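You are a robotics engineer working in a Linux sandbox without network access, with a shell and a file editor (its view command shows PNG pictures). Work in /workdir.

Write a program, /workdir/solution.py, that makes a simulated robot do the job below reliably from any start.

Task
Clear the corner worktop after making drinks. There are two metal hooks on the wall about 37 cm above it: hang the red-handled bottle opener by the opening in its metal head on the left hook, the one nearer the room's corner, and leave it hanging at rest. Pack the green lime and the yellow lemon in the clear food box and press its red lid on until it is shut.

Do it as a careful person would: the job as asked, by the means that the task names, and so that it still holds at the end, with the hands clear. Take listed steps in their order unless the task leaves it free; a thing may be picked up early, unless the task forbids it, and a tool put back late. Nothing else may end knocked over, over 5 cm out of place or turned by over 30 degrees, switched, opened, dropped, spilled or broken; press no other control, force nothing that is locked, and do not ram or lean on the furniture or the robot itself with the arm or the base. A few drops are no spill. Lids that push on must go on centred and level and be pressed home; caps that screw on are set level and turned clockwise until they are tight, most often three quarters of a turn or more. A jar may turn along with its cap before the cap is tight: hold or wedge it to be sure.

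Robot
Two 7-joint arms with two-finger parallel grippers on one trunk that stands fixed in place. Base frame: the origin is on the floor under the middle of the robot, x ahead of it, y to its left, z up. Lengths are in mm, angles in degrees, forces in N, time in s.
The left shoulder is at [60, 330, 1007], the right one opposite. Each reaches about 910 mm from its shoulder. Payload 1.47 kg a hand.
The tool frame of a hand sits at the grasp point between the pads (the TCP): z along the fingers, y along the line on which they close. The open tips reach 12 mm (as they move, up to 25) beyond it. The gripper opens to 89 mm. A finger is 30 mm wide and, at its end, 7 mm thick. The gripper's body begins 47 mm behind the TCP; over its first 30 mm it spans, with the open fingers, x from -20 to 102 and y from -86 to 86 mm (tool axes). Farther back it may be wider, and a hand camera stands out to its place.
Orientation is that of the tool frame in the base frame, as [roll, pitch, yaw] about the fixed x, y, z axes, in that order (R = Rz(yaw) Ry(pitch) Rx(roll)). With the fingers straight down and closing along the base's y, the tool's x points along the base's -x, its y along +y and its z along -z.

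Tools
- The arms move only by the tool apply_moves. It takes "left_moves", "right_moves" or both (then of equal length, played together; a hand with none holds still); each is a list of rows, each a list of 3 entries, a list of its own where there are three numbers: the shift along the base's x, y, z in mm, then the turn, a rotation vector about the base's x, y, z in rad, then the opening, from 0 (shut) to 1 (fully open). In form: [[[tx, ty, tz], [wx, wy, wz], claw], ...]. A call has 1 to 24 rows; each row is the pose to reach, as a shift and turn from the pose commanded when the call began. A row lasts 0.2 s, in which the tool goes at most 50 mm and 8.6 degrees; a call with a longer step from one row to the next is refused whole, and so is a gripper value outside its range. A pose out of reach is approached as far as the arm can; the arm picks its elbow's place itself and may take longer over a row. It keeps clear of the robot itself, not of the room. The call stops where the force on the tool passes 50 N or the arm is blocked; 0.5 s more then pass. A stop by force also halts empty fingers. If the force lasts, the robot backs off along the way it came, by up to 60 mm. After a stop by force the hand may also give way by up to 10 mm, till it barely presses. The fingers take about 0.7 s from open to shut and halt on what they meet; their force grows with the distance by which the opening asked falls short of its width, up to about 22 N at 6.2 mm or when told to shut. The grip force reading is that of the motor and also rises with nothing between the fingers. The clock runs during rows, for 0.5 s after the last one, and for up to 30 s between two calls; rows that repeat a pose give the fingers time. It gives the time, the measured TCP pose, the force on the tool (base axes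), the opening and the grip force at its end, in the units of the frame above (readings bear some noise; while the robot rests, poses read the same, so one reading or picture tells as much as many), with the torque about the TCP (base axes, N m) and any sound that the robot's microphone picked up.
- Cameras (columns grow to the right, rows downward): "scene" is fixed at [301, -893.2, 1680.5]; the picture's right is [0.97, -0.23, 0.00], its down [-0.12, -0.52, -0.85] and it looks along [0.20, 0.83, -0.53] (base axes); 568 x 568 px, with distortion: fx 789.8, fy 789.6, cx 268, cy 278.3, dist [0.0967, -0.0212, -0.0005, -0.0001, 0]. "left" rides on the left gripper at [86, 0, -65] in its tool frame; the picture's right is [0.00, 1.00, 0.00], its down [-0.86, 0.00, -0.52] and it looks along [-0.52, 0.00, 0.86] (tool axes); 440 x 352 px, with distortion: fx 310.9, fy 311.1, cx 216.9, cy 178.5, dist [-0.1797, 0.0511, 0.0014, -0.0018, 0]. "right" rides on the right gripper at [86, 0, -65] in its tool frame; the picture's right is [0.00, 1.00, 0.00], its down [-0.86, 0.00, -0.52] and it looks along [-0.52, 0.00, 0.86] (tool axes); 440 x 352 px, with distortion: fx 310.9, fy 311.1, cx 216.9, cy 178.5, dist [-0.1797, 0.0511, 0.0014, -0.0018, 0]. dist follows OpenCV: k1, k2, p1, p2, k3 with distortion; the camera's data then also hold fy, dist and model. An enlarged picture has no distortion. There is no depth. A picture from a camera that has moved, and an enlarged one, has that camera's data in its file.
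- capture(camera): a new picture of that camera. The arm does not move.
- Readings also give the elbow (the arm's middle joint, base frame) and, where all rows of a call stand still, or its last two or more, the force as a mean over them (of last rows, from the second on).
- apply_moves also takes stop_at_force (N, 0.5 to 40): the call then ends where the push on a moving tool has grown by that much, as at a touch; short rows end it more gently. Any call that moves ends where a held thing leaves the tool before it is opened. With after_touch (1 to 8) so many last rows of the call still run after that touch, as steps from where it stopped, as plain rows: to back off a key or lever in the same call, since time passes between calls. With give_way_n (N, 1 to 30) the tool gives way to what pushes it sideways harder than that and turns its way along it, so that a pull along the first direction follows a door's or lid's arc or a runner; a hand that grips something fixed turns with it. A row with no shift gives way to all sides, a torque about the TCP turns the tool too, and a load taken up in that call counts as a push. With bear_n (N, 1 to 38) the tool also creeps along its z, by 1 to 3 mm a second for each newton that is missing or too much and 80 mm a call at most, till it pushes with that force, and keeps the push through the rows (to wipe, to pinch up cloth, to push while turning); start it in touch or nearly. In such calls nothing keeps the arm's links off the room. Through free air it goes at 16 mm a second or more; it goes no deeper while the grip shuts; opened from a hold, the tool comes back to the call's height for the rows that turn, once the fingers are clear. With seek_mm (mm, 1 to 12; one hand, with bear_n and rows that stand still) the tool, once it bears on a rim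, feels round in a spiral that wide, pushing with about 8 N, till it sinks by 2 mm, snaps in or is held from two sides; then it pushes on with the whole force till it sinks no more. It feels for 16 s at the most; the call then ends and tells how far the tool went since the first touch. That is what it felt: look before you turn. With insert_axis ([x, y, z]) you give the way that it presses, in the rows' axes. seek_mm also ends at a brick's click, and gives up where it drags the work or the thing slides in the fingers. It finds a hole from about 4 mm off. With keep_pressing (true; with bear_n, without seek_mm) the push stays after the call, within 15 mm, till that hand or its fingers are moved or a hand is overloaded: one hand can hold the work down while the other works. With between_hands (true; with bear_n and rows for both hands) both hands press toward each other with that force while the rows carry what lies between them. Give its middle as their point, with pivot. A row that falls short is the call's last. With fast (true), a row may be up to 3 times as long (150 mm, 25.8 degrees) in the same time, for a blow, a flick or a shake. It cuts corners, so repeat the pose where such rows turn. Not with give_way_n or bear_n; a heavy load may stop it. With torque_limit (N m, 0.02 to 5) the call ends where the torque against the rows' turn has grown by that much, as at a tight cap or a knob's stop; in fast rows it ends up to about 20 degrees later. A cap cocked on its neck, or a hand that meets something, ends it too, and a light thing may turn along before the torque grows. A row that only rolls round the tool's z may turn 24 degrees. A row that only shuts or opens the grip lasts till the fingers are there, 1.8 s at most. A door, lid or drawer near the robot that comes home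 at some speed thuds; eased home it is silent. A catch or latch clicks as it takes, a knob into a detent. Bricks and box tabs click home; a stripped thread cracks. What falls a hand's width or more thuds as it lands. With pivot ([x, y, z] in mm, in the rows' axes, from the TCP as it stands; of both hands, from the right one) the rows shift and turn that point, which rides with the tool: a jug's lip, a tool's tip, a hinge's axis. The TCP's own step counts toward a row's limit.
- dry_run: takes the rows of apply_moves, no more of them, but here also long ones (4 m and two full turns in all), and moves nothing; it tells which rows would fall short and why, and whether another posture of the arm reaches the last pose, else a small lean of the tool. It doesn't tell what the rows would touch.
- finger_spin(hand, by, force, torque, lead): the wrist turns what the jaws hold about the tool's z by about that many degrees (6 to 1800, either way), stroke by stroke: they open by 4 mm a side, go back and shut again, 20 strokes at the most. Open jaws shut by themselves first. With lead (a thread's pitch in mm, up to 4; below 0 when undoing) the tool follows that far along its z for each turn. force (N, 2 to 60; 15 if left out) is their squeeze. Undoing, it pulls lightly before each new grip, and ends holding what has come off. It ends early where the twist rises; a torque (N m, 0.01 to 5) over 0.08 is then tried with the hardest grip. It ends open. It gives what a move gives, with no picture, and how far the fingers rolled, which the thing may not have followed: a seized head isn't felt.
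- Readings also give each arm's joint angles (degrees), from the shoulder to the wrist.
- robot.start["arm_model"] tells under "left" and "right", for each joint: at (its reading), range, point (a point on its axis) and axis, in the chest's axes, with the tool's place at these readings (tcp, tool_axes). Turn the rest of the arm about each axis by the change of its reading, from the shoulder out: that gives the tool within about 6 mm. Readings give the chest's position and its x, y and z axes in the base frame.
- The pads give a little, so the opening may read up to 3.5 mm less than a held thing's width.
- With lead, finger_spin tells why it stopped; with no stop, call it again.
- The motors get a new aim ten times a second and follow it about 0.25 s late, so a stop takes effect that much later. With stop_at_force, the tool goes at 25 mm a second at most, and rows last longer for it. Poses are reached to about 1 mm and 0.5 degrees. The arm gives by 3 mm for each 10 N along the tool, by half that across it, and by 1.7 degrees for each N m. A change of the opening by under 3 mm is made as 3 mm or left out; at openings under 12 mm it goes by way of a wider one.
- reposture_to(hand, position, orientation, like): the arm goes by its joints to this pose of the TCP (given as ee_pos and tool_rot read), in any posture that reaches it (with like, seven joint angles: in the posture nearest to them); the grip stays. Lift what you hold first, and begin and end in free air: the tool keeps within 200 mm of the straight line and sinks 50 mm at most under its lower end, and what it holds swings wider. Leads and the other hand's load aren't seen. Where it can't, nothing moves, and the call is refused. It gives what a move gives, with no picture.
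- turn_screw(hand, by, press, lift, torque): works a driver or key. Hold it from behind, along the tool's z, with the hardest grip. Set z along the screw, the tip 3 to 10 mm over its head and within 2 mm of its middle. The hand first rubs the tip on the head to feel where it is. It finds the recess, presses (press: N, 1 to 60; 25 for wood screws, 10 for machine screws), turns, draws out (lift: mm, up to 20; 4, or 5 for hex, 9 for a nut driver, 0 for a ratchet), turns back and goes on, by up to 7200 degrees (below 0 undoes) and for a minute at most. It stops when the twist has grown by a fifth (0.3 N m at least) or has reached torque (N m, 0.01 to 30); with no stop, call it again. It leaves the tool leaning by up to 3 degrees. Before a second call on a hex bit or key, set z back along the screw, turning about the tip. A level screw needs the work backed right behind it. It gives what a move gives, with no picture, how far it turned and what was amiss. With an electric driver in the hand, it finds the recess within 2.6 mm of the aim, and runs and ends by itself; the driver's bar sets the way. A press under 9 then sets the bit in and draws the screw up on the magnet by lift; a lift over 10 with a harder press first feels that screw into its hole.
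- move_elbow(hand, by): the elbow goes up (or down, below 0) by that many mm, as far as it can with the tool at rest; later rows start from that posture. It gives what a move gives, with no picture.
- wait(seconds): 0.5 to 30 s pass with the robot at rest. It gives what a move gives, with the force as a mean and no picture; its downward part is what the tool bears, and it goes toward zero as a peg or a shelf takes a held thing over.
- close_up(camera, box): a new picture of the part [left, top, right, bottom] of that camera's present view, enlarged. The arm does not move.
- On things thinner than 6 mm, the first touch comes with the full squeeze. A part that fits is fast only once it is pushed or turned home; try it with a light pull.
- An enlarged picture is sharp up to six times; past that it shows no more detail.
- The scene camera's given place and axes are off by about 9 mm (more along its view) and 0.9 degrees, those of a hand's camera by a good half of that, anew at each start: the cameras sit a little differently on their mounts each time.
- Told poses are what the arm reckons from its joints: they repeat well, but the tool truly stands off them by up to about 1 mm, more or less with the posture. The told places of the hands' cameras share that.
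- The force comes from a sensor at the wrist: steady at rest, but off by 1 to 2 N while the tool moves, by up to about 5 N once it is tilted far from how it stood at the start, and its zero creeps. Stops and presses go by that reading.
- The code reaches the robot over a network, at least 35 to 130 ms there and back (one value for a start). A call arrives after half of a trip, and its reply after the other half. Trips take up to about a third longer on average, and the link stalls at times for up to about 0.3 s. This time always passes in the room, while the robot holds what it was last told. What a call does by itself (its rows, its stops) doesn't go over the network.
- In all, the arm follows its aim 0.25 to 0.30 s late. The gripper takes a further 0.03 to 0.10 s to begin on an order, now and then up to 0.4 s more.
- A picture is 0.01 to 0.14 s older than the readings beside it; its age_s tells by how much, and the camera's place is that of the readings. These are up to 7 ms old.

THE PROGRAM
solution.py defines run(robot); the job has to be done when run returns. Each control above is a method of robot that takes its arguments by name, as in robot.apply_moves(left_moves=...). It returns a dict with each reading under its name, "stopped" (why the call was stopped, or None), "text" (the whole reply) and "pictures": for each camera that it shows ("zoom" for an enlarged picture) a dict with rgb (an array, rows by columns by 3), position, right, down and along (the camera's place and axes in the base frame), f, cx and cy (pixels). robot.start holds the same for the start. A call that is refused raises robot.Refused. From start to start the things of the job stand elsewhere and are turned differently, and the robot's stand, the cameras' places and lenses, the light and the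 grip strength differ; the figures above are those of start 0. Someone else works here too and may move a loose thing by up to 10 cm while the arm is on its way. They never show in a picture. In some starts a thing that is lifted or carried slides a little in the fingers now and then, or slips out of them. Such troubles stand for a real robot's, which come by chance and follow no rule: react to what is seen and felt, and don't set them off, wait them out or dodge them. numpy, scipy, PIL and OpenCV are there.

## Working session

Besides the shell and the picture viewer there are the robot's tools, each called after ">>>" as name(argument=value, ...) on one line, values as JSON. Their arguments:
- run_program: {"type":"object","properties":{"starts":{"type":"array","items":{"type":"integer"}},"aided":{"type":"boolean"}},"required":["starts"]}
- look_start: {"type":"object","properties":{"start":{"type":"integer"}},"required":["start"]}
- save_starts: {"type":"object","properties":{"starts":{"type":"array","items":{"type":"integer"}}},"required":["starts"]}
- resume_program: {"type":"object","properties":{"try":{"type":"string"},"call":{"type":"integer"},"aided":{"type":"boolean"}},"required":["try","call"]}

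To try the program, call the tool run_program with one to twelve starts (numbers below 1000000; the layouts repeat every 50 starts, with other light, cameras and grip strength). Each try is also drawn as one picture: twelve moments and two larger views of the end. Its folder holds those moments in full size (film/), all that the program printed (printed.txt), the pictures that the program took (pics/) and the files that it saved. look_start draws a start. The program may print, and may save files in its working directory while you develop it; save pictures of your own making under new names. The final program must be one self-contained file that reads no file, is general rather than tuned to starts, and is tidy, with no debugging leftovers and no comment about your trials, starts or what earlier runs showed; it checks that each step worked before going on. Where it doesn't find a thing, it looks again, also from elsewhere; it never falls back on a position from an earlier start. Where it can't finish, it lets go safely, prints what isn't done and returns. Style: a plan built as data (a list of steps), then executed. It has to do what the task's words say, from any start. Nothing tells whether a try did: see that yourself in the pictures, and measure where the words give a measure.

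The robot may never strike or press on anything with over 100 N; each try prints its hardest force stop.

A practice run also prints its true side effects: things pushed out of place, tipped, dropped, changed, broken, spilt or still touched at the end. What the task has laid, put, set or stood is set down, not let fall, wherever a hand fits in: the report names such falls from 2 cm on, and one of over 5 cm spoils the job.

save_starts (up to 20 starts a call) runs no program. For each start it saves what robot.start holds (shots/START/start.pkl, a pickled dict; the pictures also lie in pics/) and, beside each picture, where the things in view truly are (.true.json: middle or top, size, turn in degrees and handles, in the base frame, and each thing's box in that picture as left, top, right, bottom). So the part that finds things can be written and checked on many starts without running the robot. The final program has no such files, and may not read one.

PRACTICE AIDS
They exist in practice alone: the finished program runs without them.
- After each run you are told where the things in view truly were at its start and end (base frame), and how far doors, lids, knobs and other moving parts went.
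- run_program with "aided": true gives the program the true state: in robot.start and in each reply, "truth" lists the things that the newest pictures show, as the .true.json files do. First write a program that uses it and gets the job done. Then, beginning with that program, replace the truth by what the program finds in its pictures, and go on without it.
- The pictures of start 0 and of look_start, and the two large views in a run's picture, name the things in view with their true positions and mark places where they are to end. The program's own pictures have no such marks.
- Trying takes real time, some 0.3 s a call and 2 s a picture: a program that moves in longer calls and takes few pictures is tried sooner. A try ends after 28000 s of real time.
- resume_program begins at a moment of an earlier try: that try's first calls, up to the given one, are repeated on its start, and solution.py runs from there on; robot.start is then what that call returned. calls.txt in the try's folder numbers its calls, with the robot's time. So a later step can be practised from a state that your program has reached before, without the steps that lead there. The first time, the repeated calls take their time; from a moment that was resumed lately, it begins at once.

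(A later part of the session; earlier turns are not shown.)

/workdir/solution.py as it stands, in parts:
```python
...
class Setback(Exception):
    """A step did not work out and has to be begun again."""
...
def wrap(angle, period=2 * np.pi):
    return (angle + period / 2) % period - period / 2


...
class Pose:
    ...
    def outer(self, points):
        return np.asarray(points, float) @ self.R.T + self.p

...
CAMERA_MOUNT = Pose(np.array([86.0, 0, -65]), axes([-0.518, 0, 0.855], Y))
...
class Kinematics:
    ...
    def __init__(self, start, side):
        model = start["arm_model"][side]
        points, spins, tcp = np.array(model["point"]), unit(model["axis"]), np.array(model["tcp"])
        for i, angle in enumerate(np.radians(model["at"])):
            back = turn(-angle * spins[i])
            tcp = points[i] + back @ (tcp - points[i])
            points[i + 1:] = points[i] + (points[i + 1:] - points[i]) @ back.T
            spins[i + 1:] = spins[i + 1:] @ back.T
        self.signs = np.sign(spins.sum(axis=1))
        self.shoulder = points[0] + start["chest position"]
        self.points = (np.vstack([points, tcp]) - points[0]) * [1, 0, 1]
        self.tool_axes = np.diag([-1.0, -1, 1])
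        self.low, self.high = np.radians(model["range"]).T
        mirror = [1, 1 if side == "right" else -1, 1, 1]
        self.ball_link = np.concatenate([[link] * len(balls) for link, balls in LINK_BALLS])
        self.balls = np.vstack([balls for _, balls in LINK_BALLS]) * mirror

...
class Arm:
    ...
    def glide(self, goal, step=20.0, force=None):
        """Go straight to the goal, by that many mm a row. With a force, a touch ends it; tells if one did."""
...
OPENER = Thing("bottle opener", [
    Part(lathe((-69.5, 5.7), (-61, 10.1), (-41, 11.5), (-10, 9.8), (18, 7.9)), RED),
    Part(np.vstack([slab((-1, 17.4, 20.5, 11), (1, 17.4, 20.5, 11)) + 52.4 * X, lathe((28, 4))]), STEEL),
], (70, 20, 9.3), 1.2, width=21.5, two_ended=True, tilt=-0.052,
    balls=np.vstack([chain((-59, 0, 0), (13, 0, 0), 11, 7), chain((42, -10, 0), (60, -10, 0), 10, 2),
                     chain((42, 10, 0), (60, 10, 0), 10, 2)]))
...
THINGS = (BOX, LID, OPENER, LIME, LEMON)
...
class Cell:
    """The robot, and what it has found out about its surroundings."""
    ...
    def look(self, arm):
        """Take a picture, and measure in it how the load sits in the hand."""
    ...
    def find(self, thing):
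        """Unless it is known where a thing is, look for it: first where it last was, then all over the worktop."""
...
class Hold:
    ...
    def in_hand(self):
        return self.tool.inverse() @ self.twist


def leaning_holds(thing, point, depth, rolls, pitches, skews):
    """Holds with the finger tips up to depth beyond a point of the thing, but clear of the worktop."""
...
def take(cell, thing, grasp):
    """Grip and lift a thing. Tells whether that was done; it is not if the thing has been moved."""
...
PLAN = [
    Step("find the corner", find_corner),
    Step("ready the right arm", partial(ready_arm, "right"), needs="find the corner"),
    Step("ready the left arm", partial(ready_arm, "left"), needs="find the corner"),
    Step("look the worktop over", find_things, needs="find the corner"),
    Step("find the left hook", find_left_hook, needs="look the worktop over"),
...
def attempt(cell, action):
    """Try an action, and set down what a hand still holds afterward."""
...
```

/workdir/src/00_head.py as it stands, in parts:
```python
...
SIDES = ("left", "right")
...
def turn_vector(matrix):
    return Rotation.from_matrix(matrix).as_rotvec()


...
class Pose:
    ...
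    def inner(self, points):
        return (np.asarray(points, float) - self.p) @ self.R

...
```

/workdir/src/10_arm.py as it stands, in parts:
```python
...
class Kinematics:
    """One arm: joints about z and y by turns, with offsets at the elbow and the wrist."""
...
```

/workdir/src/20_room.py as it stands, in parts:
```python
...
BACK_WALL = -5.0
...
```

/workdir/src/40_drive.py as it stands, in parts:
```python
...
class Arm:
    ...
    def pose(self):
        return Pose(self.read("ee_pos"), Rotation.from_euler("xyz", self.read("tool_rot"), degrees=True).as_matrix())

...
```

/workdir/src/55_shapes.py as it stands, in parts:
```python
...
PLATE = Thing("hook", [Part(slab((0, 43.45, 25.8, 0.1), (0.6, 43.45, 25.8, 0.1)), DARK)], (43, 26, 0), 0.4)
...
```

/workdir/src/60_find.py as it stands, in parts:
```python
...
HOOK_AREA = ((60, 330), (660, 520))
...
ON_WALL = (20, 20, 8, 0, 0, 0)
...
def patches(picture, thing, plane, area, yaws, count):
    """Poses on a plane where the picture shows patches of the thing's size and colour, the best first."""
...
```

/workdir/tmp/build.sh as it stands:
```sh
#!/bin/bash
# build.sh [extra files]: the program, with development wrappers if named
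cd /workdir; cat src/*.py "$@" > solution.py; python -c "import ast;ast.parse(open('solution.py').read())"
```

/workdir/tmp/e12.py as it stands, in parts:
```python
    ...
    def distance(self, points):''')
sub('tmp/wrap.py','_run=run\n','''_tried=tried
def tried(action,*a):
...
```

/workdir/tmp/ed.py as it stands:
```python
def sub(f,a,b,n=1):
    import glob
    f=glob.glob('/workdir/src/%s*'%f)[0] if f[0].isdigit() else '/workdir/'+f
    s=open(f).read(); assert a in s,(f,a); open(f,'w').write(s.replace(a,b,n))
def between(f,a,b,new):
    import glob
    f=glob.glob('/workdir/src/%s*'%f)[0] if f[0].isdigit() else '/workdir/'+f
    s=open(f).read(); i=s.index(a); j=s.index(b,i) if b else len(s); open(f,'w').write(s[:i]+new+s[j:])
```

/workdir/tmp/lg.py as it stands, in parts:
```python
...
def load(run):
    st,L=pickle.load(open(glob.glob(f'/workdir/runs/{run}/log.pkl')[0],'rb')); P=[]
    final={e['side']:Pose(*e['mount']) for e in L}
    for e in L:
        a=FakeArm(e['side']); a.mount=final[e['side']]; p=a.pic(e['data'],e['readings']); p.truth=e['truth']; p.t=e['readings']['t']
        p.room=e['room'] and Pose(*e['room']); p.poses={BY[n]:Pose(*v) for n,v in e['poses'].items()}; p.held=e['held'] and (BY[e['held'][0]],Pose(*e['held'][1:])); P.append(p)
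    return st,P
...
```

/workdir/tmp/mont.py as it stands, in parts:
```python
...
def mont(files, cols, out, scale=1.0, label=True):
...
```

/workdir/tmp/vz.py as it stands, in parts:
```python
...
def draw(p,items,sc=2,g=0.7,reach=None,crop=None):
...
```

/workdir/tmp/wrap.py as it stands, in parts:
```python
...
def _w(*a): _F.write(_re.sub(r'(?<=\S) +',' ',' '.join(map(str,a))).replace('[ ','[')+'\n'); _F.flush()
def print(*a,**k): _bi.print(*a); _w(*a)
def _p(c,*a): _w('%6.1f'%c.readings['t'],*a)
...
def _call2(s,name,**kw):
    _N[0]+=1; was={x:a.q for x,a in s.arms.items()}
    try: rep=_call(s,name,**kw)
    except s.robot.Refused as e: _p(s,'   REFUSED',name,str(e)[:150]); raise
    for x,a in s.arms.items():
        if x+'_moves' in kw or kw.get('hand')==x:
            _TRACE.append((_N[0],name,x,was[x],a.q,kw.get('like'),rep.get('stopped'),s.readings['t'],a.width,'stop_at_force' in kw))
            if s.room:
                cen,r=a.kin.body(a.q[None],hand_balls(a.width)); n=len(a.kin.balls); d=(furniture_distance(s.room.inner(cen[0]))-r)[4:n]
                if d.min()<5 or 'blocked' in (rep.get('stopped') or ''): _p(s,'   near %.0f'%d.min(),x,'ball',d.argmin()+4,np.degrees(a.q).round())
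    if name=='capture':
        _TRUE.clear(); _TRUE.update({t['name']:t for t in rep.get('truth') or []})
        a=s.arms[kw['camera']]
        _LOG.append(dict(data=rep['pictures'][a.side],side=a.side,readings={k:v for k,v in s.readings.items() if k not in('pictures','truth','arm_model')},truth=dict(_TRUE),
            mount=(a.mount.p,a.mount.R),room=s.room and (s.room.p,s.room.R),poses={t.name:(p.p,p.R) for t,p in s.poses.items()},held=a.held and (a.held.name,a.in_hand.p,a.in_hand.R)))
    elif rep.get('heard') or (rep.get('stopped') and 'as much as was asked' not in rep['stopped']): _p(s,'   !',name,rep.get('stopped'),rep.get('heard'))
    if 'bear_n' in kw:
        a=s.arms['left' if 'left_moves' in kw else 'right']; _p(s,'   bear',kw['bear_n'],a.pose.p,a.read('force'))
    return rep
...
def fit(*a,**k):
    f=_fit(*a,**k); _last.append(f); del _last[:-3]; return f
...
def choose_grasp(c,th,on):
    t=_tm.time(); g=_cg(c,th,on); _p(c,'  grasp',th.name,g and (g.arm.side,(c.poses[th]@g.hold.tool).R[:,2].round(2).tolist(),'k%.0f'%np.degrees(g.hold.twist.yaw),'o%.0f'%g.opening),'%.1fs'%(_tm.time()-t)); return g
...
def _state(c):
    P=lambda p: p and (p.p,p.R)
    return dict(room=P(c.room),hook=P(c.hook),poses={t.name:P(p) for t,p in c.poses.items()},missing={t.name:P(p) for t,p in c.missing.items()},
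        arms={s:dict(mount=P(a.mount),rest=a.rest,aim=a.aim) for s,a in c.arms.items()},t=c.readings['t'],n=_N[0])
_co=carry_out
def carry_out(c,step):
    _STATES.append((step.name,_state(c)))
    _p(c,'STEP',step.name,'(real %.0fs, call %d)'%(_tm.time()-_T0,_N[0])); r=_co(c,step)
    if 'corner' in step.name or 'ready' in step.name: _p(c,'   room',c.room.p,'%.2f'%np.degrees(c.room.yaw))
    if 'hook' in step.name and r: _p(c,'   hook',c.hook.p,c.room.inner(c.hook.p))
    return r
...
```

```bash
cd /workdir; W=160 tmp/d 034_start3 | head -90
```

```text
  97.3 STEP hang the bottle opener (real 82s, call 75)
  97.3 grasp bottle opener None 3.1s
  97.3 grasp bottle opener ('left', [0.04, 0.31, -0.95], 'k0', 'o44') 0.7s
 116.6 #7 bottle opener seen 0.88/0.64 [762.2 403.8 809.4] moved 5 err [0.2 3.8 -2.6] -1°
 122.3 #8 bottle opener seen 0.86/0.75 [762.5 404. 809.3] moved 0 err [0.5 4. -2.7] -0°
 132.9 #9 in hand 0.69 [13.1 0.2 17.2] [168.2 1.4 -21.9] w 22.1 err [0.3 5.3 -2. ] -0°
 132.9 SET DOWN bottle opener
 137.8 ! apply_moves stopped in row 8 (left hand): the held thing left the tool; the commanded pose is now the measured one thud
Setback: the bottle opener slipped out of the hand.
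 177.9 #13 inspect bottle opener 0.91 (array([611. , 181.5, 809. ]), 'tilt 3', 'err [-2. 3.5 -2. ] 1°')
 177.9 grasp bottle opener ('left', [0.11, -0.17, -0.98], 'k0', 'o44') 2.0s
 195.9 #14 bottle opener seen 0.87/1.00 [611.9 181.1 809.4] moved 1 err [-1.1 3.1 -1.6] 1°
 200.9 #15 bottle opener seen 0.84/0.82 [611.6 182. 809.3] moved 1 err [-1.4 4. -1.7] 1°
 211.5 #16 in hand 0.81 [14.3 0.1 24.5] [-176.5 -0. -24.8] w 22.1 err [-1.1 4.3 -2.5] 2°
 213.4 ! apply_moves stopped in row 6 (left hand): the held thing left the tool; the commanded pose is now the measured one thud
Setback: the bottle opener slipped out of the hand.
 230.6 #18 bottle opener seen 0.92/1.00 [666. 196.4 809.3] err [-2. 1.4 -1.7] 1°
 230.6 grasp bottle opener ('left', [0.2, -0.05, -0.98], 'k0', 'o44') 1.9s
 245.5 #19 bottle opener seen 0.84/1.00 [668.1 195.9 809.1] moved 2 err [0.1 0.9 -1.9] 1°
 250.6 #20 bottle opener seen 0.88/0.82 [668.1 195.9 809.4] moved 0 err [0.1 0.9 -1.6] 1°
 261.2 #21 in hand 0.81 [9.9 0.2 24.6] [-174. -0.7 -20.7] w 21.6 err [-4.1 2.2 -3.4] 1°
 264.7 ! apply_moves stopped in row 3 (left hand): the held thing left the tool; the commanded pose is now the measured one thud
Setback: the bottle opener slipped out of the hand.
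 285.2 #23 bottle opener seen 0.90/1.00 [711.5 207.5 809.3] err [-2.5 -1.5 -2.7] -1°
 285.2 grasp bottle opener ('left', [0.14, 0.15, -0.98], 'k0', 'o44') 2.3s
 301.6 #24 bottle opener seen 0.92/1.00 [713.2 208.7 809.1] moved 2 err [-0.8 -0.3 -2.9] -1°
 306.7 #25 bottle opener seen 0.93/0.81 [713.1 208.7 809. ] moved 0 err [-0.9 -0.3 -3. ] -0°
 317.7 #26 in hand 0.87 [11.6 0. 24.2] [172.4 -0.6 22.4] w 21.6 err [-2.3 -2.1 -3.8] -1°
 324.6 #27 in hand 0.74 [10.7 0.2 24.3] [173. -1.1 19.5] w 21.6 err [-3.6 1. -4.4] -0°
 328.6 ! apply_moves stopped in row 10 (left hand): the held thing left the tool; the commanded pose is now the measured one thud
Setback: the bottle opener slipped out of the hand.
 353.3 #29 bottle opener seen 0.92/1.00 [723.7 244.5 809.3] err [-0.3 -0.5 -2.7] -0°
 353.3 grasp bottle opener ('left', [0.2, -0.04, -0.98], 'k0', 'o44') 5.6s
 364.1 #30 bottle opener seen 0.89/1.00 [723.9 244.8 809.1] moved 0 err [-0.1 -0.2 -2.9] -0°
 369.2 #31 bottle opener seen 0.89/0.82 [724. 244.9 809.1] moved 0 err [0. -0.1 -2.9] -1°
 378.7 ! apply_moves stopped in row 9 (left hand): the held thing left the tool; the commanded pose is now the measured one None
Setback: the bottle opener slipped out of the hand.
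 421.1 #35 inspect bottle opener 0.91 (array([713.8, 255.7, 808.5]), 'tilt 3', 'err [-0.2 0.7 -2.5] 1°')
 421.1 grasp bottle opener ('left', [0.19, -0.08, -0.98], 'k0', 'o44') 5.9s
 436.5 #36 bottle opener seen 0.85/1.00 [713.4 255.6 809.2] moved 1 err [-0.6 0.6 -1.8] 1°
 441.5 #37 bottle opener seen 0.87/0.83 [714. 255.8 809.3] moved 1 err [-0. 0.8 -1.7] 1°
 452.2 #38 in hand 0.83 [10.3 0.3 24.3] [-178. -0.2 -21.4] w 21.6 err [-3.8 2.5 -3. ] 1°
 456.8 travel left True shunned 0 5s [40. 13. -32. 65. 4. 80. 10.]
 457.9 #39 in hand 0.75 [10.2 0.4 25.3] [-177. -0. -18.4] w 21.6 err [-2.7 1.3 -5.4] 2°
 465.3 ! apply_moves stopped in row 23 (left hand): the held thing left the tool; the commanded pose is now the measured one thud
Setback: the bottle opener slipped out of the hand.
Not done: hang the bottle opener.
 483.1 STEP pack the lime (real 470s, call 314)
 483.1 grasp lime ('left', [0.0, 0.0, -1.0], 'k0', 'o68') 1.2s
 498.0 #41 lime seen 0.97/1.00 [471.8 383.8 823.4] moved 5 err [-0.2 -0.2 0.4] -5°
 502.7 #42 lime seen 0.98/1.00 [472.3 383.7 824. ] moved 1 err [0.3 -0.3 1. ] -4°
 513.1 #43 in hand 0.75 [0.7 -0.5 15.3] [179.8 4.4 3.8] w 44.9 err [1.1 0.4 0.4] -7°
 524.2 #44 in hand 0.53 [0.4 -0.3 15.9] [-179.9 1. -5.8] w 44.9 err [-0.7 -0.5 -0. ] -6°
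 524.2 #44 food box seen 1.00/0.36 [405.7 116.3 829.7] moved 3 err [-0.3 0.3 -0.3] 0°
 527.2 #45 in hand 0.56 [0. -0.2 16. ] [-179.7 3. -8.7] w 44.9 err [-0.4 -0.3 -0.4] -4°
 527.2 #45 food box seen 1.00/0.45 [405.6 116.6 828.9] moved 1 err [-0.4 0.6 -1.1] 0°
 536.3 let go lime True w 44.9->51.1 [399.2 148. 829.5] in box [31.8 -3.7 0.5] [0. -0.2 0. ]
 544.9 #46 food box seen 0.96/1.00 [405. 116.2 830. ] moved 0 err [-1. -0.8 0. ] 0°
 544.9 #46 lime seen 0.98/1.00 [399.6 148.5 827. ] moved 1 err [0.6 -0.5 0. ] -5°
 544.9 STEP pack the lemon (real 537s, call 355)
 544.9 grasp lemon ('left', [0.26, 0.0, -0.97], 'k0', 'o78') 0.4s
 555.8 #47 lemon seen 0.83/1.00 [740.7 93.8 827.8] moved 2 err [-0.3 -2.2 -0.2] -1°
 560.7 #48 lemon seen 0.77/1.00 [741. 94.2 827.7] moved 0 err [-0. -1.8 -0.3] -1°
 571.4 #49 in hand 0.82 [-1.8 0.2 18.6] [164.9 -2.7 -6.2] w 53.5 err [0.6 0.3 -4.5] 1°
 582.2 #50 in hand 0.92 [-2.4 0.1 19.7] [164.9 -2.1 -6.7] w 53.5 err [-0. -0.8 -5.1] 2°
 582.2 #50 food box seen 0.83/0.39 [406. 116.8 829.9] moved 1 err [-0. -0.2 -0.1] 0°
 584.9 #51 in hand 0.97 [-2.4 -0. 19.7] [164.8 -3.5 -7.2] w 53.5 err [-0.1 -0.3 -5.7] 3°
 584.9 #51 food box seen 0.76/0.54 [406.4 117. 829.3] moved 1 err [0.4 -0. -0.7] 0°
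 584.9 #51 lime seen 0.83/1.00 [402.1 149.8 826.9] moved 1 err [3.1 0.8 -0.1] -1°
 594.0 let go lemon True w 53.5->59.5 [413.4 92. 841.5] in box [-25.9 1.1 12.2] [0.1 -0.4 0.1]
 603.4 #52 food box seen 0.99/0.91 [406.2 117.7 829.8] moved 0 err [-0.8 0.7 -0.2] -0°
 603.4 #52 lemon seen 0.72/1.00 [413.1 99. 831.9] moved 7 err [2.1 4. -1.1] 5°
 603.4 STEP put the lid on (real 596s, call 392)
 603.4 grasp lid ('left', [0.06, 0.0, -1.0], 'k0', 'o40') 0.1s
 615.2 #53 lid seen 1.00/0.93 [509.9 -80.5 814. ] moved 4 err [0.9 -0.5 1. ] 0°
 620.1 #54 lid seen 0.98/0.86 [509.5 -80.4 813.4] moved 1 err [0.5 -0.4 0.4] 0°
 626.9 feel left 5.1 [-0.6 -0.1 5. ] [519.6 -120. 842.6] [0.2 0. 0.1]
 632.0 #55 in hand 1.00 [-11.4 -42.4 30.3] [179.7 -0.2 -0.3] w 12.0 err [0.2 -0.6 -0.4] 0°
 639.0 ! apply_moves stopped in row 8 (left hand): the held thing left the tool; the commanded pose is now the measured one None
Setback: the lid slipped out of the hand.
 640.5 ! apply_moves None thud, thud
 674.2 #60 inspect lid 0.17 None
 699.1 #63 inspect lid 0.23 None
 739.1 #68 inspect lid 0.11 None
Setback: the lid is nowhere to be seen.
 789.3 #75 inspect lid 0.16 None
 815.9 #78 inspect lid 0.17 None
 857.4 #83 inspect lid 0.18 None
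Setback: the lid is nowhere to be seen.
 908.6 #90 inspect lid 0.18 None
```

```bash
cd /workdir && W=160 tmp/d 034_start16 | head -24; W=160 tmp/d 034_start36 "STEP find the c" | head -16
```

```text
 110.8 STEP hang the bottle opener (real 95s, call 79)
 110.8 grasp bottle opener ('left', [0.06, 0.17, -0.98], 'k0', 'o36') 0.6s
 129.8 #7 bottle opener seen 0.77/0.89 [491.3 501.6 809.2] moved 3 err [2.3 -0.4 -2.8] -0°
 135.0 #8 bottle opener seen 0.73/1.00 [494.8 502. 808.9] moved 3 err [5.8 -0. -3.1] -2°
 143.5 feel left 31.7 [-1.4 -6.6 31. ] [507.1 491.3 860.3] [-0.2 -3. 0.8]
Setback: the fingers do not get round the bottle opener.
 146.7 grasp bottle opener ('left', [0.06, 0.17, -0.98], 'k0', 'o36') 0.7s
 150.6 #9 bottle opener seen 0.77/0.84 [493.3 501.5 809.3] moved 2 err [4.3 -0.5 -2.7] -1°
 155.7 #10 bottle opener seen 0.73/0.88 [493.2 501.5 809.3] moved 0 err [4.2 -0.5 -2.7] -1°
 164.4 feel left 30.8 [-1.3 -6.4 30.1] [505.8 491.3 859.8] [-0.9 -3.7 1.1]
Setback: the fingers do not get round the bottle opener.
 167.6 grasp bottle opener ('left', [0.06, 0.17, -0.98], 'k0', 'o36') 0.7s
 171.6 #11 bottle opener seen 0.79/0.85 [493.1 501.6 809.2] moved 0 err [4.1 -0.4 -2.8] -0°
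 176.7 #12 bottle opener seen 0.71/0.89 [493.2 501.3 809.3] moved 0 err [4.2 -0.7 -2.7] -1°
 181.5 feel left 35.4 [-1.6 -6.5 34.8] [505.5 491. 864.4] [-0.2 -0.6 0.3]
Setback: the fingers do not get round the bottle opener.
 184.7 grasp bottle opener ('left', [0.06, 0.17, -0.98], 'k0', 'o36') 0.6s
 188.7 #13 bottle opener seen 0.78/0.85 [492.8 501.9 809.2] moved 1 err [3.8 -0.1 -2.8] -0°
 193.8 #14 bottle opener seen 0.73/0.88 [493. 501.6 809.3] moved 0 err [4. -0.4 -2.7] -1°
 198.7 feel left 34.1 [-0.9 -6.6 33.4] [506. 491.1 863. ] [0. -1.1 0.1]
Setback: the fingers do not get round the bottle opener.
 201.9 grasp bottle opener ('left', [0.06, 0.17, -0.98], 'k0', 'o36') 0.6s
 205.9 #15 bottle opener seen 0.77/0.85 [493.3 501.7 809.3] moved 0 err [4.3 -0.3 -2.7] -0°
 211.0 #16 bottle opener seen 0.70/0.89 [493. 501.5 809.3] moved 0 err [4. -0.5 -2.7] -1°
   0.0 STEP find the corner (real 0s, call 0)
   0.0 room [835.6 455.7 800. ] -0.02
   0.0 STEP ready the right arm (real 0s, call 0)
   mount 0.97 [4.3 1.5 7.8]
  22.9 room [826.2 452.4 800. ] 0.14
  22.9 STEP ready the left arm (real 20s, call 14)
   mount 1.00 [-1. -0.7 8.5]
  54.0 room [829.4 451.3 800. ] -0.09
  54.0 STEP look the worktop over (real 47s, call 39)
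  54.0 #3 food box seen 0.98/1.00 [625. -15.8 830. ] err [-1. 0.2 0. ] -0°
  54.0 #3 lid seen 1.00/1.00 [459.3 -129.8 813.7] err [0.3 0.2 0.7] -0°
  54.0 #3 bottle opener seen 0.95/1.00 [622. 316.2 809.3] err [-1. -1.8 -2.7] -1°
  54.0 #3 lime seen 0.87/1.00 [328.5 282.3 823. ] err [0.5 -1.7 0. ] -1°
  54.0 #3 lemon seen 0.86/0.79 [665.5 -233.8 828. ] err [-1.5 8.2 0. ] -17°
  54.0 STEP find the left hook (real 48s, call 39)
Setback: the two hooks are not to be seen.
```

```bash
cd /workdir && grep -c "slipped out" runs/0[23]*/printed.txt | grep -v ":0"; sed -n '/^ *9[0-9] \|^ *10[0-9] /p' runs/034_start3/calls.txt | cut -c1-220 | head -24; python - <<'EOF'
import pickle,glob
for f in sorted(glob.glob('/workdir/runs/03[034]*/log.pkl')):
    st,L=pickle.load(open(f,'rb'))
    print(f.split('/')[-2],{e['held'][0]:(e['side'][0],e['readings'][e['side']+'_gripper_force'],e['readings'][e['side']+'_force'][2]) for e in L if e['held']})
EOF
```

```text
runs/026_start1/printed.txt:2
runs/026_start13/printed.txt:1
runs/030_start1/printed.txt:1
runs/030_start13/printed.txt:1
runs/030_start5/printed.txt:1
runs/030_start7/printed.txt:2
runs/034_start3/printed.txt:7
runs/034_start36/printed.txt:1
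90 121.2 s apply_moves
91 122.3 s wait
92 122.4 s capture
93 123.8 s apply_moves
94 127.8 s apply_moves
95 129.4 s apply_moves
96 131.8 s apply_moves
97 132.9 s wait
98 133.0 s capture
99 135.5 s apply_moves
100 137.8 s apply_moves
101 140.2 s apply_moves
102 142.4 s apply_moves
103 144.7 s apply_moves
104 146.9 s apply_moves
105 148.7 s apply_moves
106 149.8 s wait
107 149.8 s capture
108 152.1 s apply_moves
109 154.3 s apply_moves
030_start1 {'bottle opener': ('l', 27.6, -0.1), 'lime': ('l', 26.8, -0.8), 'lemon': ('r', 26.8, -1.3), 'lid': ('l', 27.7, 0.6)}
030_start13 {'bottle opener': ('l', 27.8, -1.1), 'lime': ('l', 26.7, -1.9), 'lemon': ('l', 26.7, -2.4)}
030_start5 {'bottle opener': ('l', 27.8, 0.3), 'lime': ('l', 26.7, 0.3), 'lemon': ('r', 26.7, -0.5), 'lid': ('l', 27.7, 1.2)}
030_start7 {'bottle opener': ('l', 27.9, -0.7), 'lime': ('l', 27.1, -0.6), 'lemon': ('r', 26.4, -0.8), 'lid': ('l', 27.4, -0.5)}
033_start13 {'bottle opener': ('l', 28.5, -0.7), 'lime': ('l', 27.1, -1.1), 'lemon': ('l', 26.4, -1.5), 'lid': ('l', 28.0, 0.4)}
033_start39 {}
033_start5 {'bottle opener': ('l', 28.2, 0.4), 'lime': ('l', 26.8, -0.2), 'lemon': ('r', 26.9, -0.7), 'lid': ('r', 27.4, 1.0)}
033_start7 {'bottle opener': ('l', 27.8, -0.7), 'lime': ('l', 27.8, -0.8), 'lemon': ('r', 26.3, -1.2), 'lid': ('r', 28.1, 0.9)}
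034_start14 {'bottle opener': ('r', 27.6, -0.6), 'lime': ('r', 26.4, -0.5), 'lemon': ('r', 26.2, -1.4), 'lid': ('l', 27.8, -0.1)}
034_start16 {'lime': ('l', 20.4, -0.3), 'lemon': ('l', 20.0, -1.1), 'lid': ('l', 20.7, 0.9)}
034_start3 {'bottle opener': ('l', 27.7, -1.2), 'lime': ('l', 26.6, -1.0), 'lemon': ('l', 27.0, -1.4), 'lid': ('l', 27.7, -1.0)}
034_start36 {'lime': ('r', 27.5, -0.3), 'lemon': ('r', 27.2, -1.1), 'lid': ('l', 28.2, 0.1)}
034_start39 {'bottle opener': ('r', 27.9, 0.1), 'lime': ('r', 26.7, -0.4), 'lemon': ('r', 26.5, -0.7), 'lid': ('r', 27.5, 0.8)}
034_start5 {'bottle opener': ('l', 27.6, 0.2), 'lime': ('l', 27.5, 0.0), 'lemon': ('r', 27.5, -1.0), 'lid': ('r', 28.4, 1.0)}
```

View /workdir/runs/034_start3/film.png

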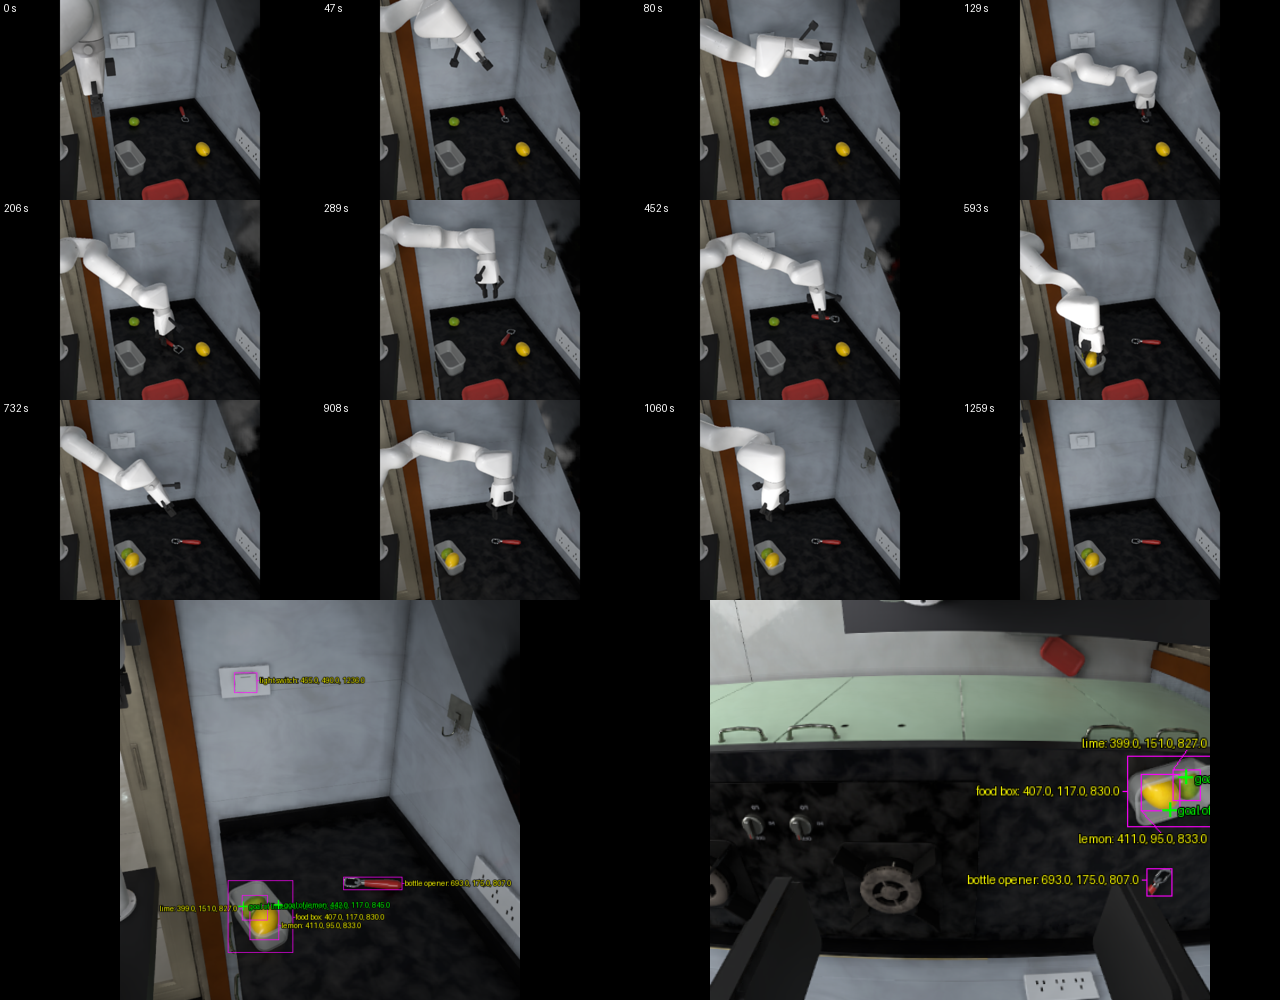

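```bash
cd /workdir && for r in 026_start1 026_start13 030_start1 030_start13 030_start5 030_start7 034_start36; do echo "== $r"; f=runs/$r/dev.txt; [ -f $f ] || f=runs/$r/printed.txt; grep -B4 "slipped out" $f | grep "in hand\|!\|slipped\|SET\|travel" | cut -c1-140; done
```

```text
== 026_start1
 152.6     #9 in hand 0.84 [14.8 -0.  25.7] [-176.5   -1.1  -22.1] w 22.3 err [ 0.8 -3.6 -2.2] -0°
 154.6    ! reposture_to stopped (left hand): the held thing left the tool; the commanded pose is now the measured one None
Setback: the bottle opener slipped out of the hand.
Setback: the lid slipped out of the hand.
== 026_start13
 453.4     #39 in hand 0.94 [-11.6 -42.1  30.5] [-179.7    0.    -0.7] w 12.0 err [-0.6 -2.1 -0.6] -0°
 457.6    ! apply_moves stopped in row 7 (left hand): the held thing left the tool; the commanded pose is now the measured one None
Setback: the lid slipped out of the hand.
== 030_start1
 419.9 ! apply_moves stopped in row 3 (left hand): the held thing left the tool; the commanded pose is now the measured one None
Setback: the lid slipped out of the hand.
== 030_start13
 128.4 #9 in hand 0.83 [13.5 -0.3 25.5] [-175.9 -1.2 -23.7] w 22.4 err [-1.2 -6.2 -1.3] 0°
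 130.9 ! apply_moves stopped in row 6 (left hand): the held thing left the tool; the commanded pose is now the measured one None
Setback: the bottle opener slipped out of the hand.
== 030_start5
 547.2 #37 in hand 0.96 [-10.6 -42.6 30.5] [-0.2 176.7 0.6] w 11.9 err [-0.4 -0. -0.7] -0°
 560.4 ! reposture_to stopped (right hand): the held thing left the tool; the commanded pose is now the measured one None
Setback: the lid slipped out of the hand.
== 030_start7
 416.1 ! apply_moves stopped in row 3 (right hand): the held thing left the tool; the commanded pose is now the measured one None
Setback: the lid slipped out of the hand.
 497.5 #43 in hand 0.92 [-12.5 43. 29.4] [0.5 -176.4 6.8] w 12.0 err [0.1 -0. -0.5] 0°
 501.1 ! apply_moves stopped in row 3 (left hand): the held thing left the tool; the commanded pose is now the measured one None
Setback: the lid slipped out of the hand.
== 034_start36
Setback: the lid slipped out of the hand.
```

```bash
cd /workdir/tmp && cat > tr3.py <<'EOF'
from lg import *
for f in sorted(glob.glob('/workdir/runs/03[4-9]*/trace.pkl')):
    run=f.split('/')[-2]; st,L=pickle.load(open(f'/workdir/runs/{run}/log.pkl','rb')); T=pickle.load(open(f,'rb'))
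    K={s:Kinematics(st,s) for s in SIDES}
    for j,(n,name,side,q0,q1,like,stopped,t,w,fs) in enumerate(T):
        if stopped and 'left the tool' in stopped:
            a,b=K[side].pose(q0),K[side].pose(q1)
            print(run,n,name,'t %.0f'%t,a.p.round(),'->',b.p.round(),'turn',np.degrees(turn_vector(b.R@a.R.T)).round(),'z',b.R[:,2].round(2).tolist(),'w',w,stopped[11:17])
EOF
python tr3.py; python lg.py 034_start3 16,21,26,27,38,39 3 1.1 0.7 False
```

```text
034_start3 100 apply_moves t 138 [674. 297. 914.] -> [585. 178. 915.] turn [ 1. -5. 26.] z [-0.09, 0.34, -0.94] w 0.0 row 8 
034_start3 153 apply_moves t 213 [601. 199. 915.] -> [ 610.  200. 1006.] turn [-2. -4. 15.] z [0.22, -0.17, -0.96] w 0.0 row 6 
034_start3 182 apply_moves t 265 [ 646.  204. 1024.] -> [ 644.  204. 1076.] turn [-1. -2.  3.] z [0.3, -0.07, -0.95] w 0.0 row 3 
034_start3 218 apply_moves t 329 [ 637.  206. 1244.] -> [ 676.  205. 1225.] turn [  0. -10.  -0.] z [0.54, 0.11, -0.84] w 0.0 row 10
034_start3 252 apply_moves t 379 [705. 248. 829.] -> [706. 248. 912.] turn [-0. -0.  0.] z [0.21, -0.04, -0.98] w 0.0 row 9 
034_start3 299 apply_moves t 465 [ 637.  208. 1246.] -> [ 737.  209. 1199.] turn [  0. -25.   0.] z [0.73, -0.03, -0.68] w 0.0 row 23
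034_start3 412 apply_moves t 639 [411.  35. 956.] -> [356. 112. 972.] turn [-1.  1. 36.] z [-0.0, -0.01, -1.0] w 0.0 row 8 
```

View /workdir/tmp/m1.png

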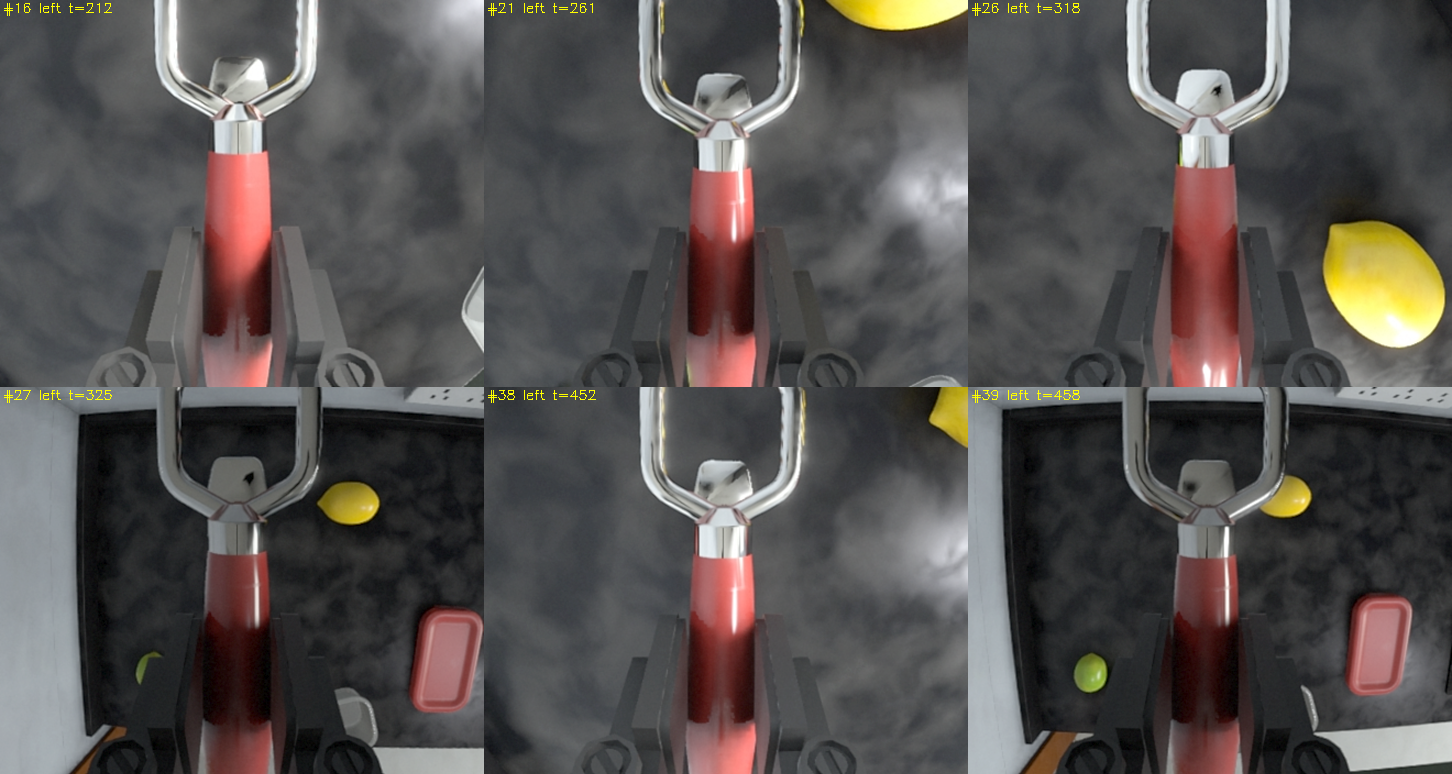

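```bash
cd /workdir/tmp && cat > res.py <<'EOF'
"""res.py RUN STEP-PATTERN [experiment.py]: build a solution.py that goes on from that step of an earlier try."""
import pickle,sys,base64,subprocess
run,pat=sys.argv[1:3]
st,_=pickle.load(open(f'/workdir/runs/{run}/log.pkl','rb')); S=pickle.load(open(f'/workdir/runs/{run}/states.pkl','rb'))
name,state=next(s for s in S if pat in s[0])
blob=base64.b64encode(pickle.dumps(dict(name=name,state=state,start={k:st[k] for k in ('arm_model','chest position')}))).decode()
open('/workdir/tmp/res_gen.py','w').write('''
import base64 as _b64
_R=_pk.loads(_b64.b64decode(%r))
def _restore(robot):
    global Picture
    robot.start.update(_R['start']); P=Picture; Picture=lambda *a: None
    robot.start.setdefault('pictures',{}); [robot.start['pictures'].setdefault(s,None) for s in SIDES]
    c=Cell(robot); Picture=P; c.overviews=[]; s=_R['state']; BY={t.name:t for t in THINGS}; Q=lambda p: p and Pose(*p)
    c.room,c.hook=Q(s['room']),Q(s['hook']); c.box_home=Q(s.get('home')); c.shut=s.get('shut',False); _N[0]=s['n']
    c.poses={BY[n]:Q(p) for n,p in s['poses'].items()}; c.missing={BY[n]:Q(p) for n,p in s['missing'].items()}
    for x,a in c.arms.items():
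        d=s['arms'][x]; a.rest,a.aim=d['rest'],d['aim']
        if not np.allclose(d['mount'][0],CAMERA_MOUNT.p): a.mount=Q(d['mount'])
    return c
def _go(cell):
    k=[s.name for s in PLAN].index(_R['name']); done={None}|{s.name for s in PLAN[:k]}
    for step in PLAN[k:_UPTO]:
        if step.needs in done and carry_out(cell,step): done.add(step.name)
        else: print('Not done:',step.name)
_UPTO=None
def _run(robot): _go(_restore(robot))
'''%blob)
subprocess.run(['/workdir/tmp/build.sh','tmp/wrap.py','tmp/res_gen.py']+sys.argv[3:])
print(name,'call',state['n'])
EOF
python - <<'EOF'
from ed import *
sub('tmp/wrap.py',"t=c.readings['t'],n=_N[0])","t=c.readings['t'],n=_N[0],home=P(c.box_home),shut=c.shut)")
EOF
cat > x2.py <<'EOF'

def _go(cell):
    arm=cell.arms['left']
    def mk(x,pitch): return [h for h in leaning_holds(OPENER,(x,0,0),9.5,(0,),(pitch,),(0,)) if h.in_hand.R[0,0]>0 and (pitch==0 or h.in_hand.R[2,0]>0)]
    def trial(x,pitch):
        global holds
        H=mk(x,pitch); old=holds; holds=lambda th:H
        try:
            cell.find(OPENER)
            g=choose_grasp(cell,OPENER,partial(setting_ways,cell,OPENER))
        finally: holds=old
        if not g: raise Setback('no grasp')
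        if not take(cell,OPENER,g): return
        a=g.arm; c=cell.room.outer([-280,-260,0])
        for k in range(5):
            for d in (-70,70):
                a.glide(Pose(np.array([c[0],c[1]+d,900.]),a.pose.R))
            cell.look(a)
    def stage(cell):
        g=choose_grasp(cell,OPENER,partial(setting_ways,cell,OPENER)); take(cell,OPENER,g)
    attempt(cell,stage)
    for x,pitch in ((-15,0),(-32,0),(-15,15),(-30,15),(-15,0),(-32,0)):
        _p(cell,'TRIAL',x,pitch); attempt(cell,lambda c: trial(x,pitch))
EOF
python res.py 034_start3 hang tmp/x2.py
```

```text
hang the bottle opener call 75
```

>>> resume_program(try="034_start3", call=75, aided=true)

```text
start 3: the program ran to its end; ended at 529 s after 294 calls; force stops 0; side effects: none; picture: runs/035_start3/film.png
truly, at the start (base frame, mm): bottle opener middle [762.0, 400.0, 812.0], turned -97.0 degrees; left corner hook top [853.0, 208.0, 1172.0], turned -90.0 degrees; lime middle [472.0, 384.0, 823.0], turned 176.0 degrees; food box middle [406.0, 116.0, 830.0], turned 108.0 degrees; lemon middle [741.0, 96.0, 828.0], turned -88.0 degrees; light switch middle [455.0, 490.0, 1236.0], turned to 6.0 degrees (shut -6.0, open 6.0)
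truly, at the end (base frame, mm): bottle opener middle [636.0, 198.0, 807.0], turned -22.0 degrees; left corner hook top [853.0, 208.0, 1172.0], turned -90.0 degrees; lime middle [472.0, 384.0, 823.0], turned 176.0 degrees; food box middle [406.0, 116.0, 830.0], turned 108.0 degrees; lemon middle [741.0, 96.0, 828.0], turned -88.0 degrees; lid middle [509.0, -80.0, 813.0], turned 0.0 degrees
truly, parts that move: light switch turns from -6 (shut) to 6 (open) degrees: 6 at the start, 6 to 6 on the way, 6 at the end; left pan cupboard door turns from 0 (shut) to 88 (open) degrees: 0 at the start, 0 to 0 on the way, 0 at the end
Setback: the bottle opener slipped out of the hand.
Setback: the bottle opener slipped out of the hand.
Setback: the bottle opener slipped out of the hand.
Setback: the bottle opener slipped out of the hand.
Setback: the bottle opener slipped out of the hand.
Setback: the bottle opener slipped out of the hand.
Setback: the bottle opener slipped out of the hand.
END real 444s
```

```bash
cd /workdir && grep "TRIAL\|in hand\|!\|grasp" runs/035_start3/dev.txt | cut -c1-120; cd tmp; sed -i "s/runs\/03\[4-9\]\*/runs\/'+sys.argv[1]+'*/" tr3.py; python tr3.py 035 2>&1 | tail -8
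```

```text
  97.4 grasp bottle opener ('left', [0.04, 0.31, -0.95], 'k0', 'o44') 0.9s
 133.7 #2 in hand 0.69 [13.4 0.4 16.1] [168.7 2.6 -21.8] w 22.1 err [0.3 5.6 -2.6] -0°
 138.7 ! apply_moves stopped in row 8 (left hand): the held thing left the tool; the commanded pose is now the measured 
 138.7 TRIAL -15 0
 160.2 grasp bottle opener ('left', [-0.03, 0.04, -1.0], 'k0', 'o44') 0.1s
 189.6 #8 in hand 0.80 [14.9 -0.5 15.1] [-177.4 -1.1 -4.5] w 22.1 err [-1.9 3.4 -1.8] -2°
 192.0 ! apply_moves stopped in row 6 (left hand): the held thing left the tool; the commanded pose is now the measured 
 192.0 TRIAL -32 0
 223.5 grasp bottle opener ('left', [-0.01, 0.05, -1.0], 'k0', 'o44') 0.1s
 253.8 #14 in hand 0.71 [30.8 -0.2 16.1] [-178.9 1.4 1.8] w 22.8 err [-1. 4.1 2.9] -0°
 257.3 ! apply_moves stopped in row 5 (left hand): the held thing left the tool; the commanded pose is now the measured 
 257.3 TRIAL -15 15
 288.7 grasp bottle opener ('left', [0.1, -0.18, -0.98], 'k0', 'o44') 0.1s
 320.1 #20 in hand 0.82 [11.3 0. 23.8] [-173.5 -0.3 -22. ] w 21.6 err [-2.4 3. 1.2] -0°
 324.3 #21 in hand 0.82 [10.9 0.1 24.7] [-172.4 -0.5 -20.3] w 21.6 err [-3. 3. -0.3] -0°
 330.0 #22 in hand 0.81 [10.7 0.2 25.2] [-172.3 -0.4 -19.3] w 21.6 err [-3. 3.1 -0.1] -0°
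 331.4 ! apply_moves stopped in row 4 (left hand): the held thing left the tool; the commanded pose is now the measured 
 331.4 TRIAL -30 15
 361.6 grasp bottle opener ('left', [0.12, -0.17, -0.98], 'k0', 'o44') 0.1s
 391.1 ! apply_moves stopped in row 9 (left hand): the held thing left the tool; the commanded pose is now the measured 
 391.9 TRIAL -15 0
 421.9 grasp bottle opener ('left', [-0.03, 0.04, -1.0], 'k0', 'o44') 0.1s
 452.3 #33 in hand 0.79 [15.3 -0. 16.6] [-172.2 -0.2 -0.6] w 22.1 err [-3.4 2.6 2.1] -0°
 457.3 #34 in hand 0.79 [15.3 -0. 16.1] [-170.4 -0.5 -1.1] w 22.1 err [-3.4 2.7 2.6] -0°
 462.6 #35 in hand 0.81 [15.5 -0.1 15.6] [-168.5 -1. -1.4] w 22.1 err [-3.3 2.7 3.4] -1°
 464.1 ! apply_moves stopped in row 5 (left hand): the held thing left the tool; the commanded pose is now the measured 
 464.1 TRIAL -32 0
 498.2 grasp bottle opener ('left', [-0.04, 0.03, -1.0], 'k0', 'o44') 0.1s
 527.0 #41 in hand 0.73 [30.7 -0.1 20.8] [-171.7 -0. -7.2] w 23.2 err [-1.2 -0.4 10.5] -1°
 529.0 ! apply_moves stopped in row 8 (left hand): the held thing left the tool; the commanded pose is now the measured 
035_start3 100 apply_moves t 139 [675. 297. 914.] -> [584. 180. 913.] turn [ 1. -5. 26.] z [-0.1, 0.33, -0.94] w 0.0 row 8 
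035_start3 132 apply_moves t 192 [598. 171. 901.] -> [596. 260. 901.] turn [-0.  0.  0.] z [-0.03, 0.04, -1.0] w 0.0 row 6 
035_start3 180 apply_moves t 257 [597. 171. 899.] -> [597. 243. 900.] turn [-0. -0. -0.] z [-0.01, 0.05, -1.0] w 0.0 row 5 
035_start3 236 apply_moves t 331 [596. 312. 900.] -> [597. 245. 899.] turn [ 0.  0. -0.] z [0.09, -0.18, -0.98] w 0.0 row 4 
035_start3 275 apply_moves t 391 [590. 290. 831.] -> [589. 291. 915.] turn [ 0. -0.  0.] z [0.12, -0.18, -0.98] w 0.0 row 9 
035_start3 326 apply_moves t 464 [598. 311. 900.] -> [597. 232. 900.] turn [0. 0. 0.] z [-0.02, 0.05, -1.0] w 0.0 row 5 
035_start3 369 apply_moves t 529 [620. 318. 912.] -> [600. 189. 901.] turn [ 0.  0. -0.] z [-0.04, 0.03, -1.0] w 0.0 row 8 
```

```bash
cd /workdir && grep "room\|hook \[" runs/034_start16/dev.txt; cd tmp && cat > q4.py <<'EOF'
from lg import *
st,P=load('034_start36'); st2,Q=load('034_start16')
ims=[draw(p,[],1.3,0.7) for p in (P[4],P[5],Q[7],Q[8])]
mont(ims,2,'/workdir/tmp/m1.png',1)
for p in P[4:10]:
    wall = p.room @ Pose(BACK_WALL * X, np.column_stack([-Y, Z, -X]))
    G=patches(p, PLATE, wall, HOOK_AREA, np.zeros(1), 4)
    print(p.arm.side,[(wall.inner(f.pose.p).round().tolist(),round(f.support,2)) for f in [fit([p], PLATE.parts, g, ON_WALL, 12, PLATE.roughness) for g in G]])
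EOF
python q4.py
```

```text
   0.0 room [795.5 546.2 800. ] -0.19
  36.7 room [789.8 548.2 800. ] -0.03
  77.0 room [779.4 556.1 800. ] 0.87
 110.8 hook [771.7 257.9 1221.9] [-5. -298. 421.9]
left [([294.0, 421.0, 3.0], 0.96), ([615.0, 492.0, 0.0], 0.0), ([327.0, 421.0, 2.0], 0.39), ([256.0, 421.0, 2.0], 0.38)]
left [([294.0, 421.0, 3.0], 0.98), ([609.0, 492.0, -0.0], 0.0), ([326.0, 421.0, 2.0], 0.4), ([256.0, 421.0, 3.0], 0.39)]
left [([294.0, 421.0, 3.0], 0.97), ([615.0, 492.0, 0.0], 0.0), ([324.0, 421.0, 2.0], 0.41), ([256.0, 421.0, 3.0], 0.36)]
left [([293.0, 421.0, 3.0], 0.98), ([325.0, 421.0, 3.0], 0.42), ([594.0, 492.0, 0.0], 0.0), ([256.0, 421.0, 3.0], 0.38)]
left [([294.0, 421.0, 4.0], 0.96), ([615.0, 492.0, 0.0], 0.0), ([327.0, 421.0, 2.0], 0.4), ([256.0, 421.0, 3.0], 0.37)]
left [([293.0, 421.0, 3.0], 0.96), ([615.0, 492.0, 0.0], 0.0), ([327.0, 421.0, 3.0], 0.39), ([256.0, 421.0, 3.0], 0.37)]
```

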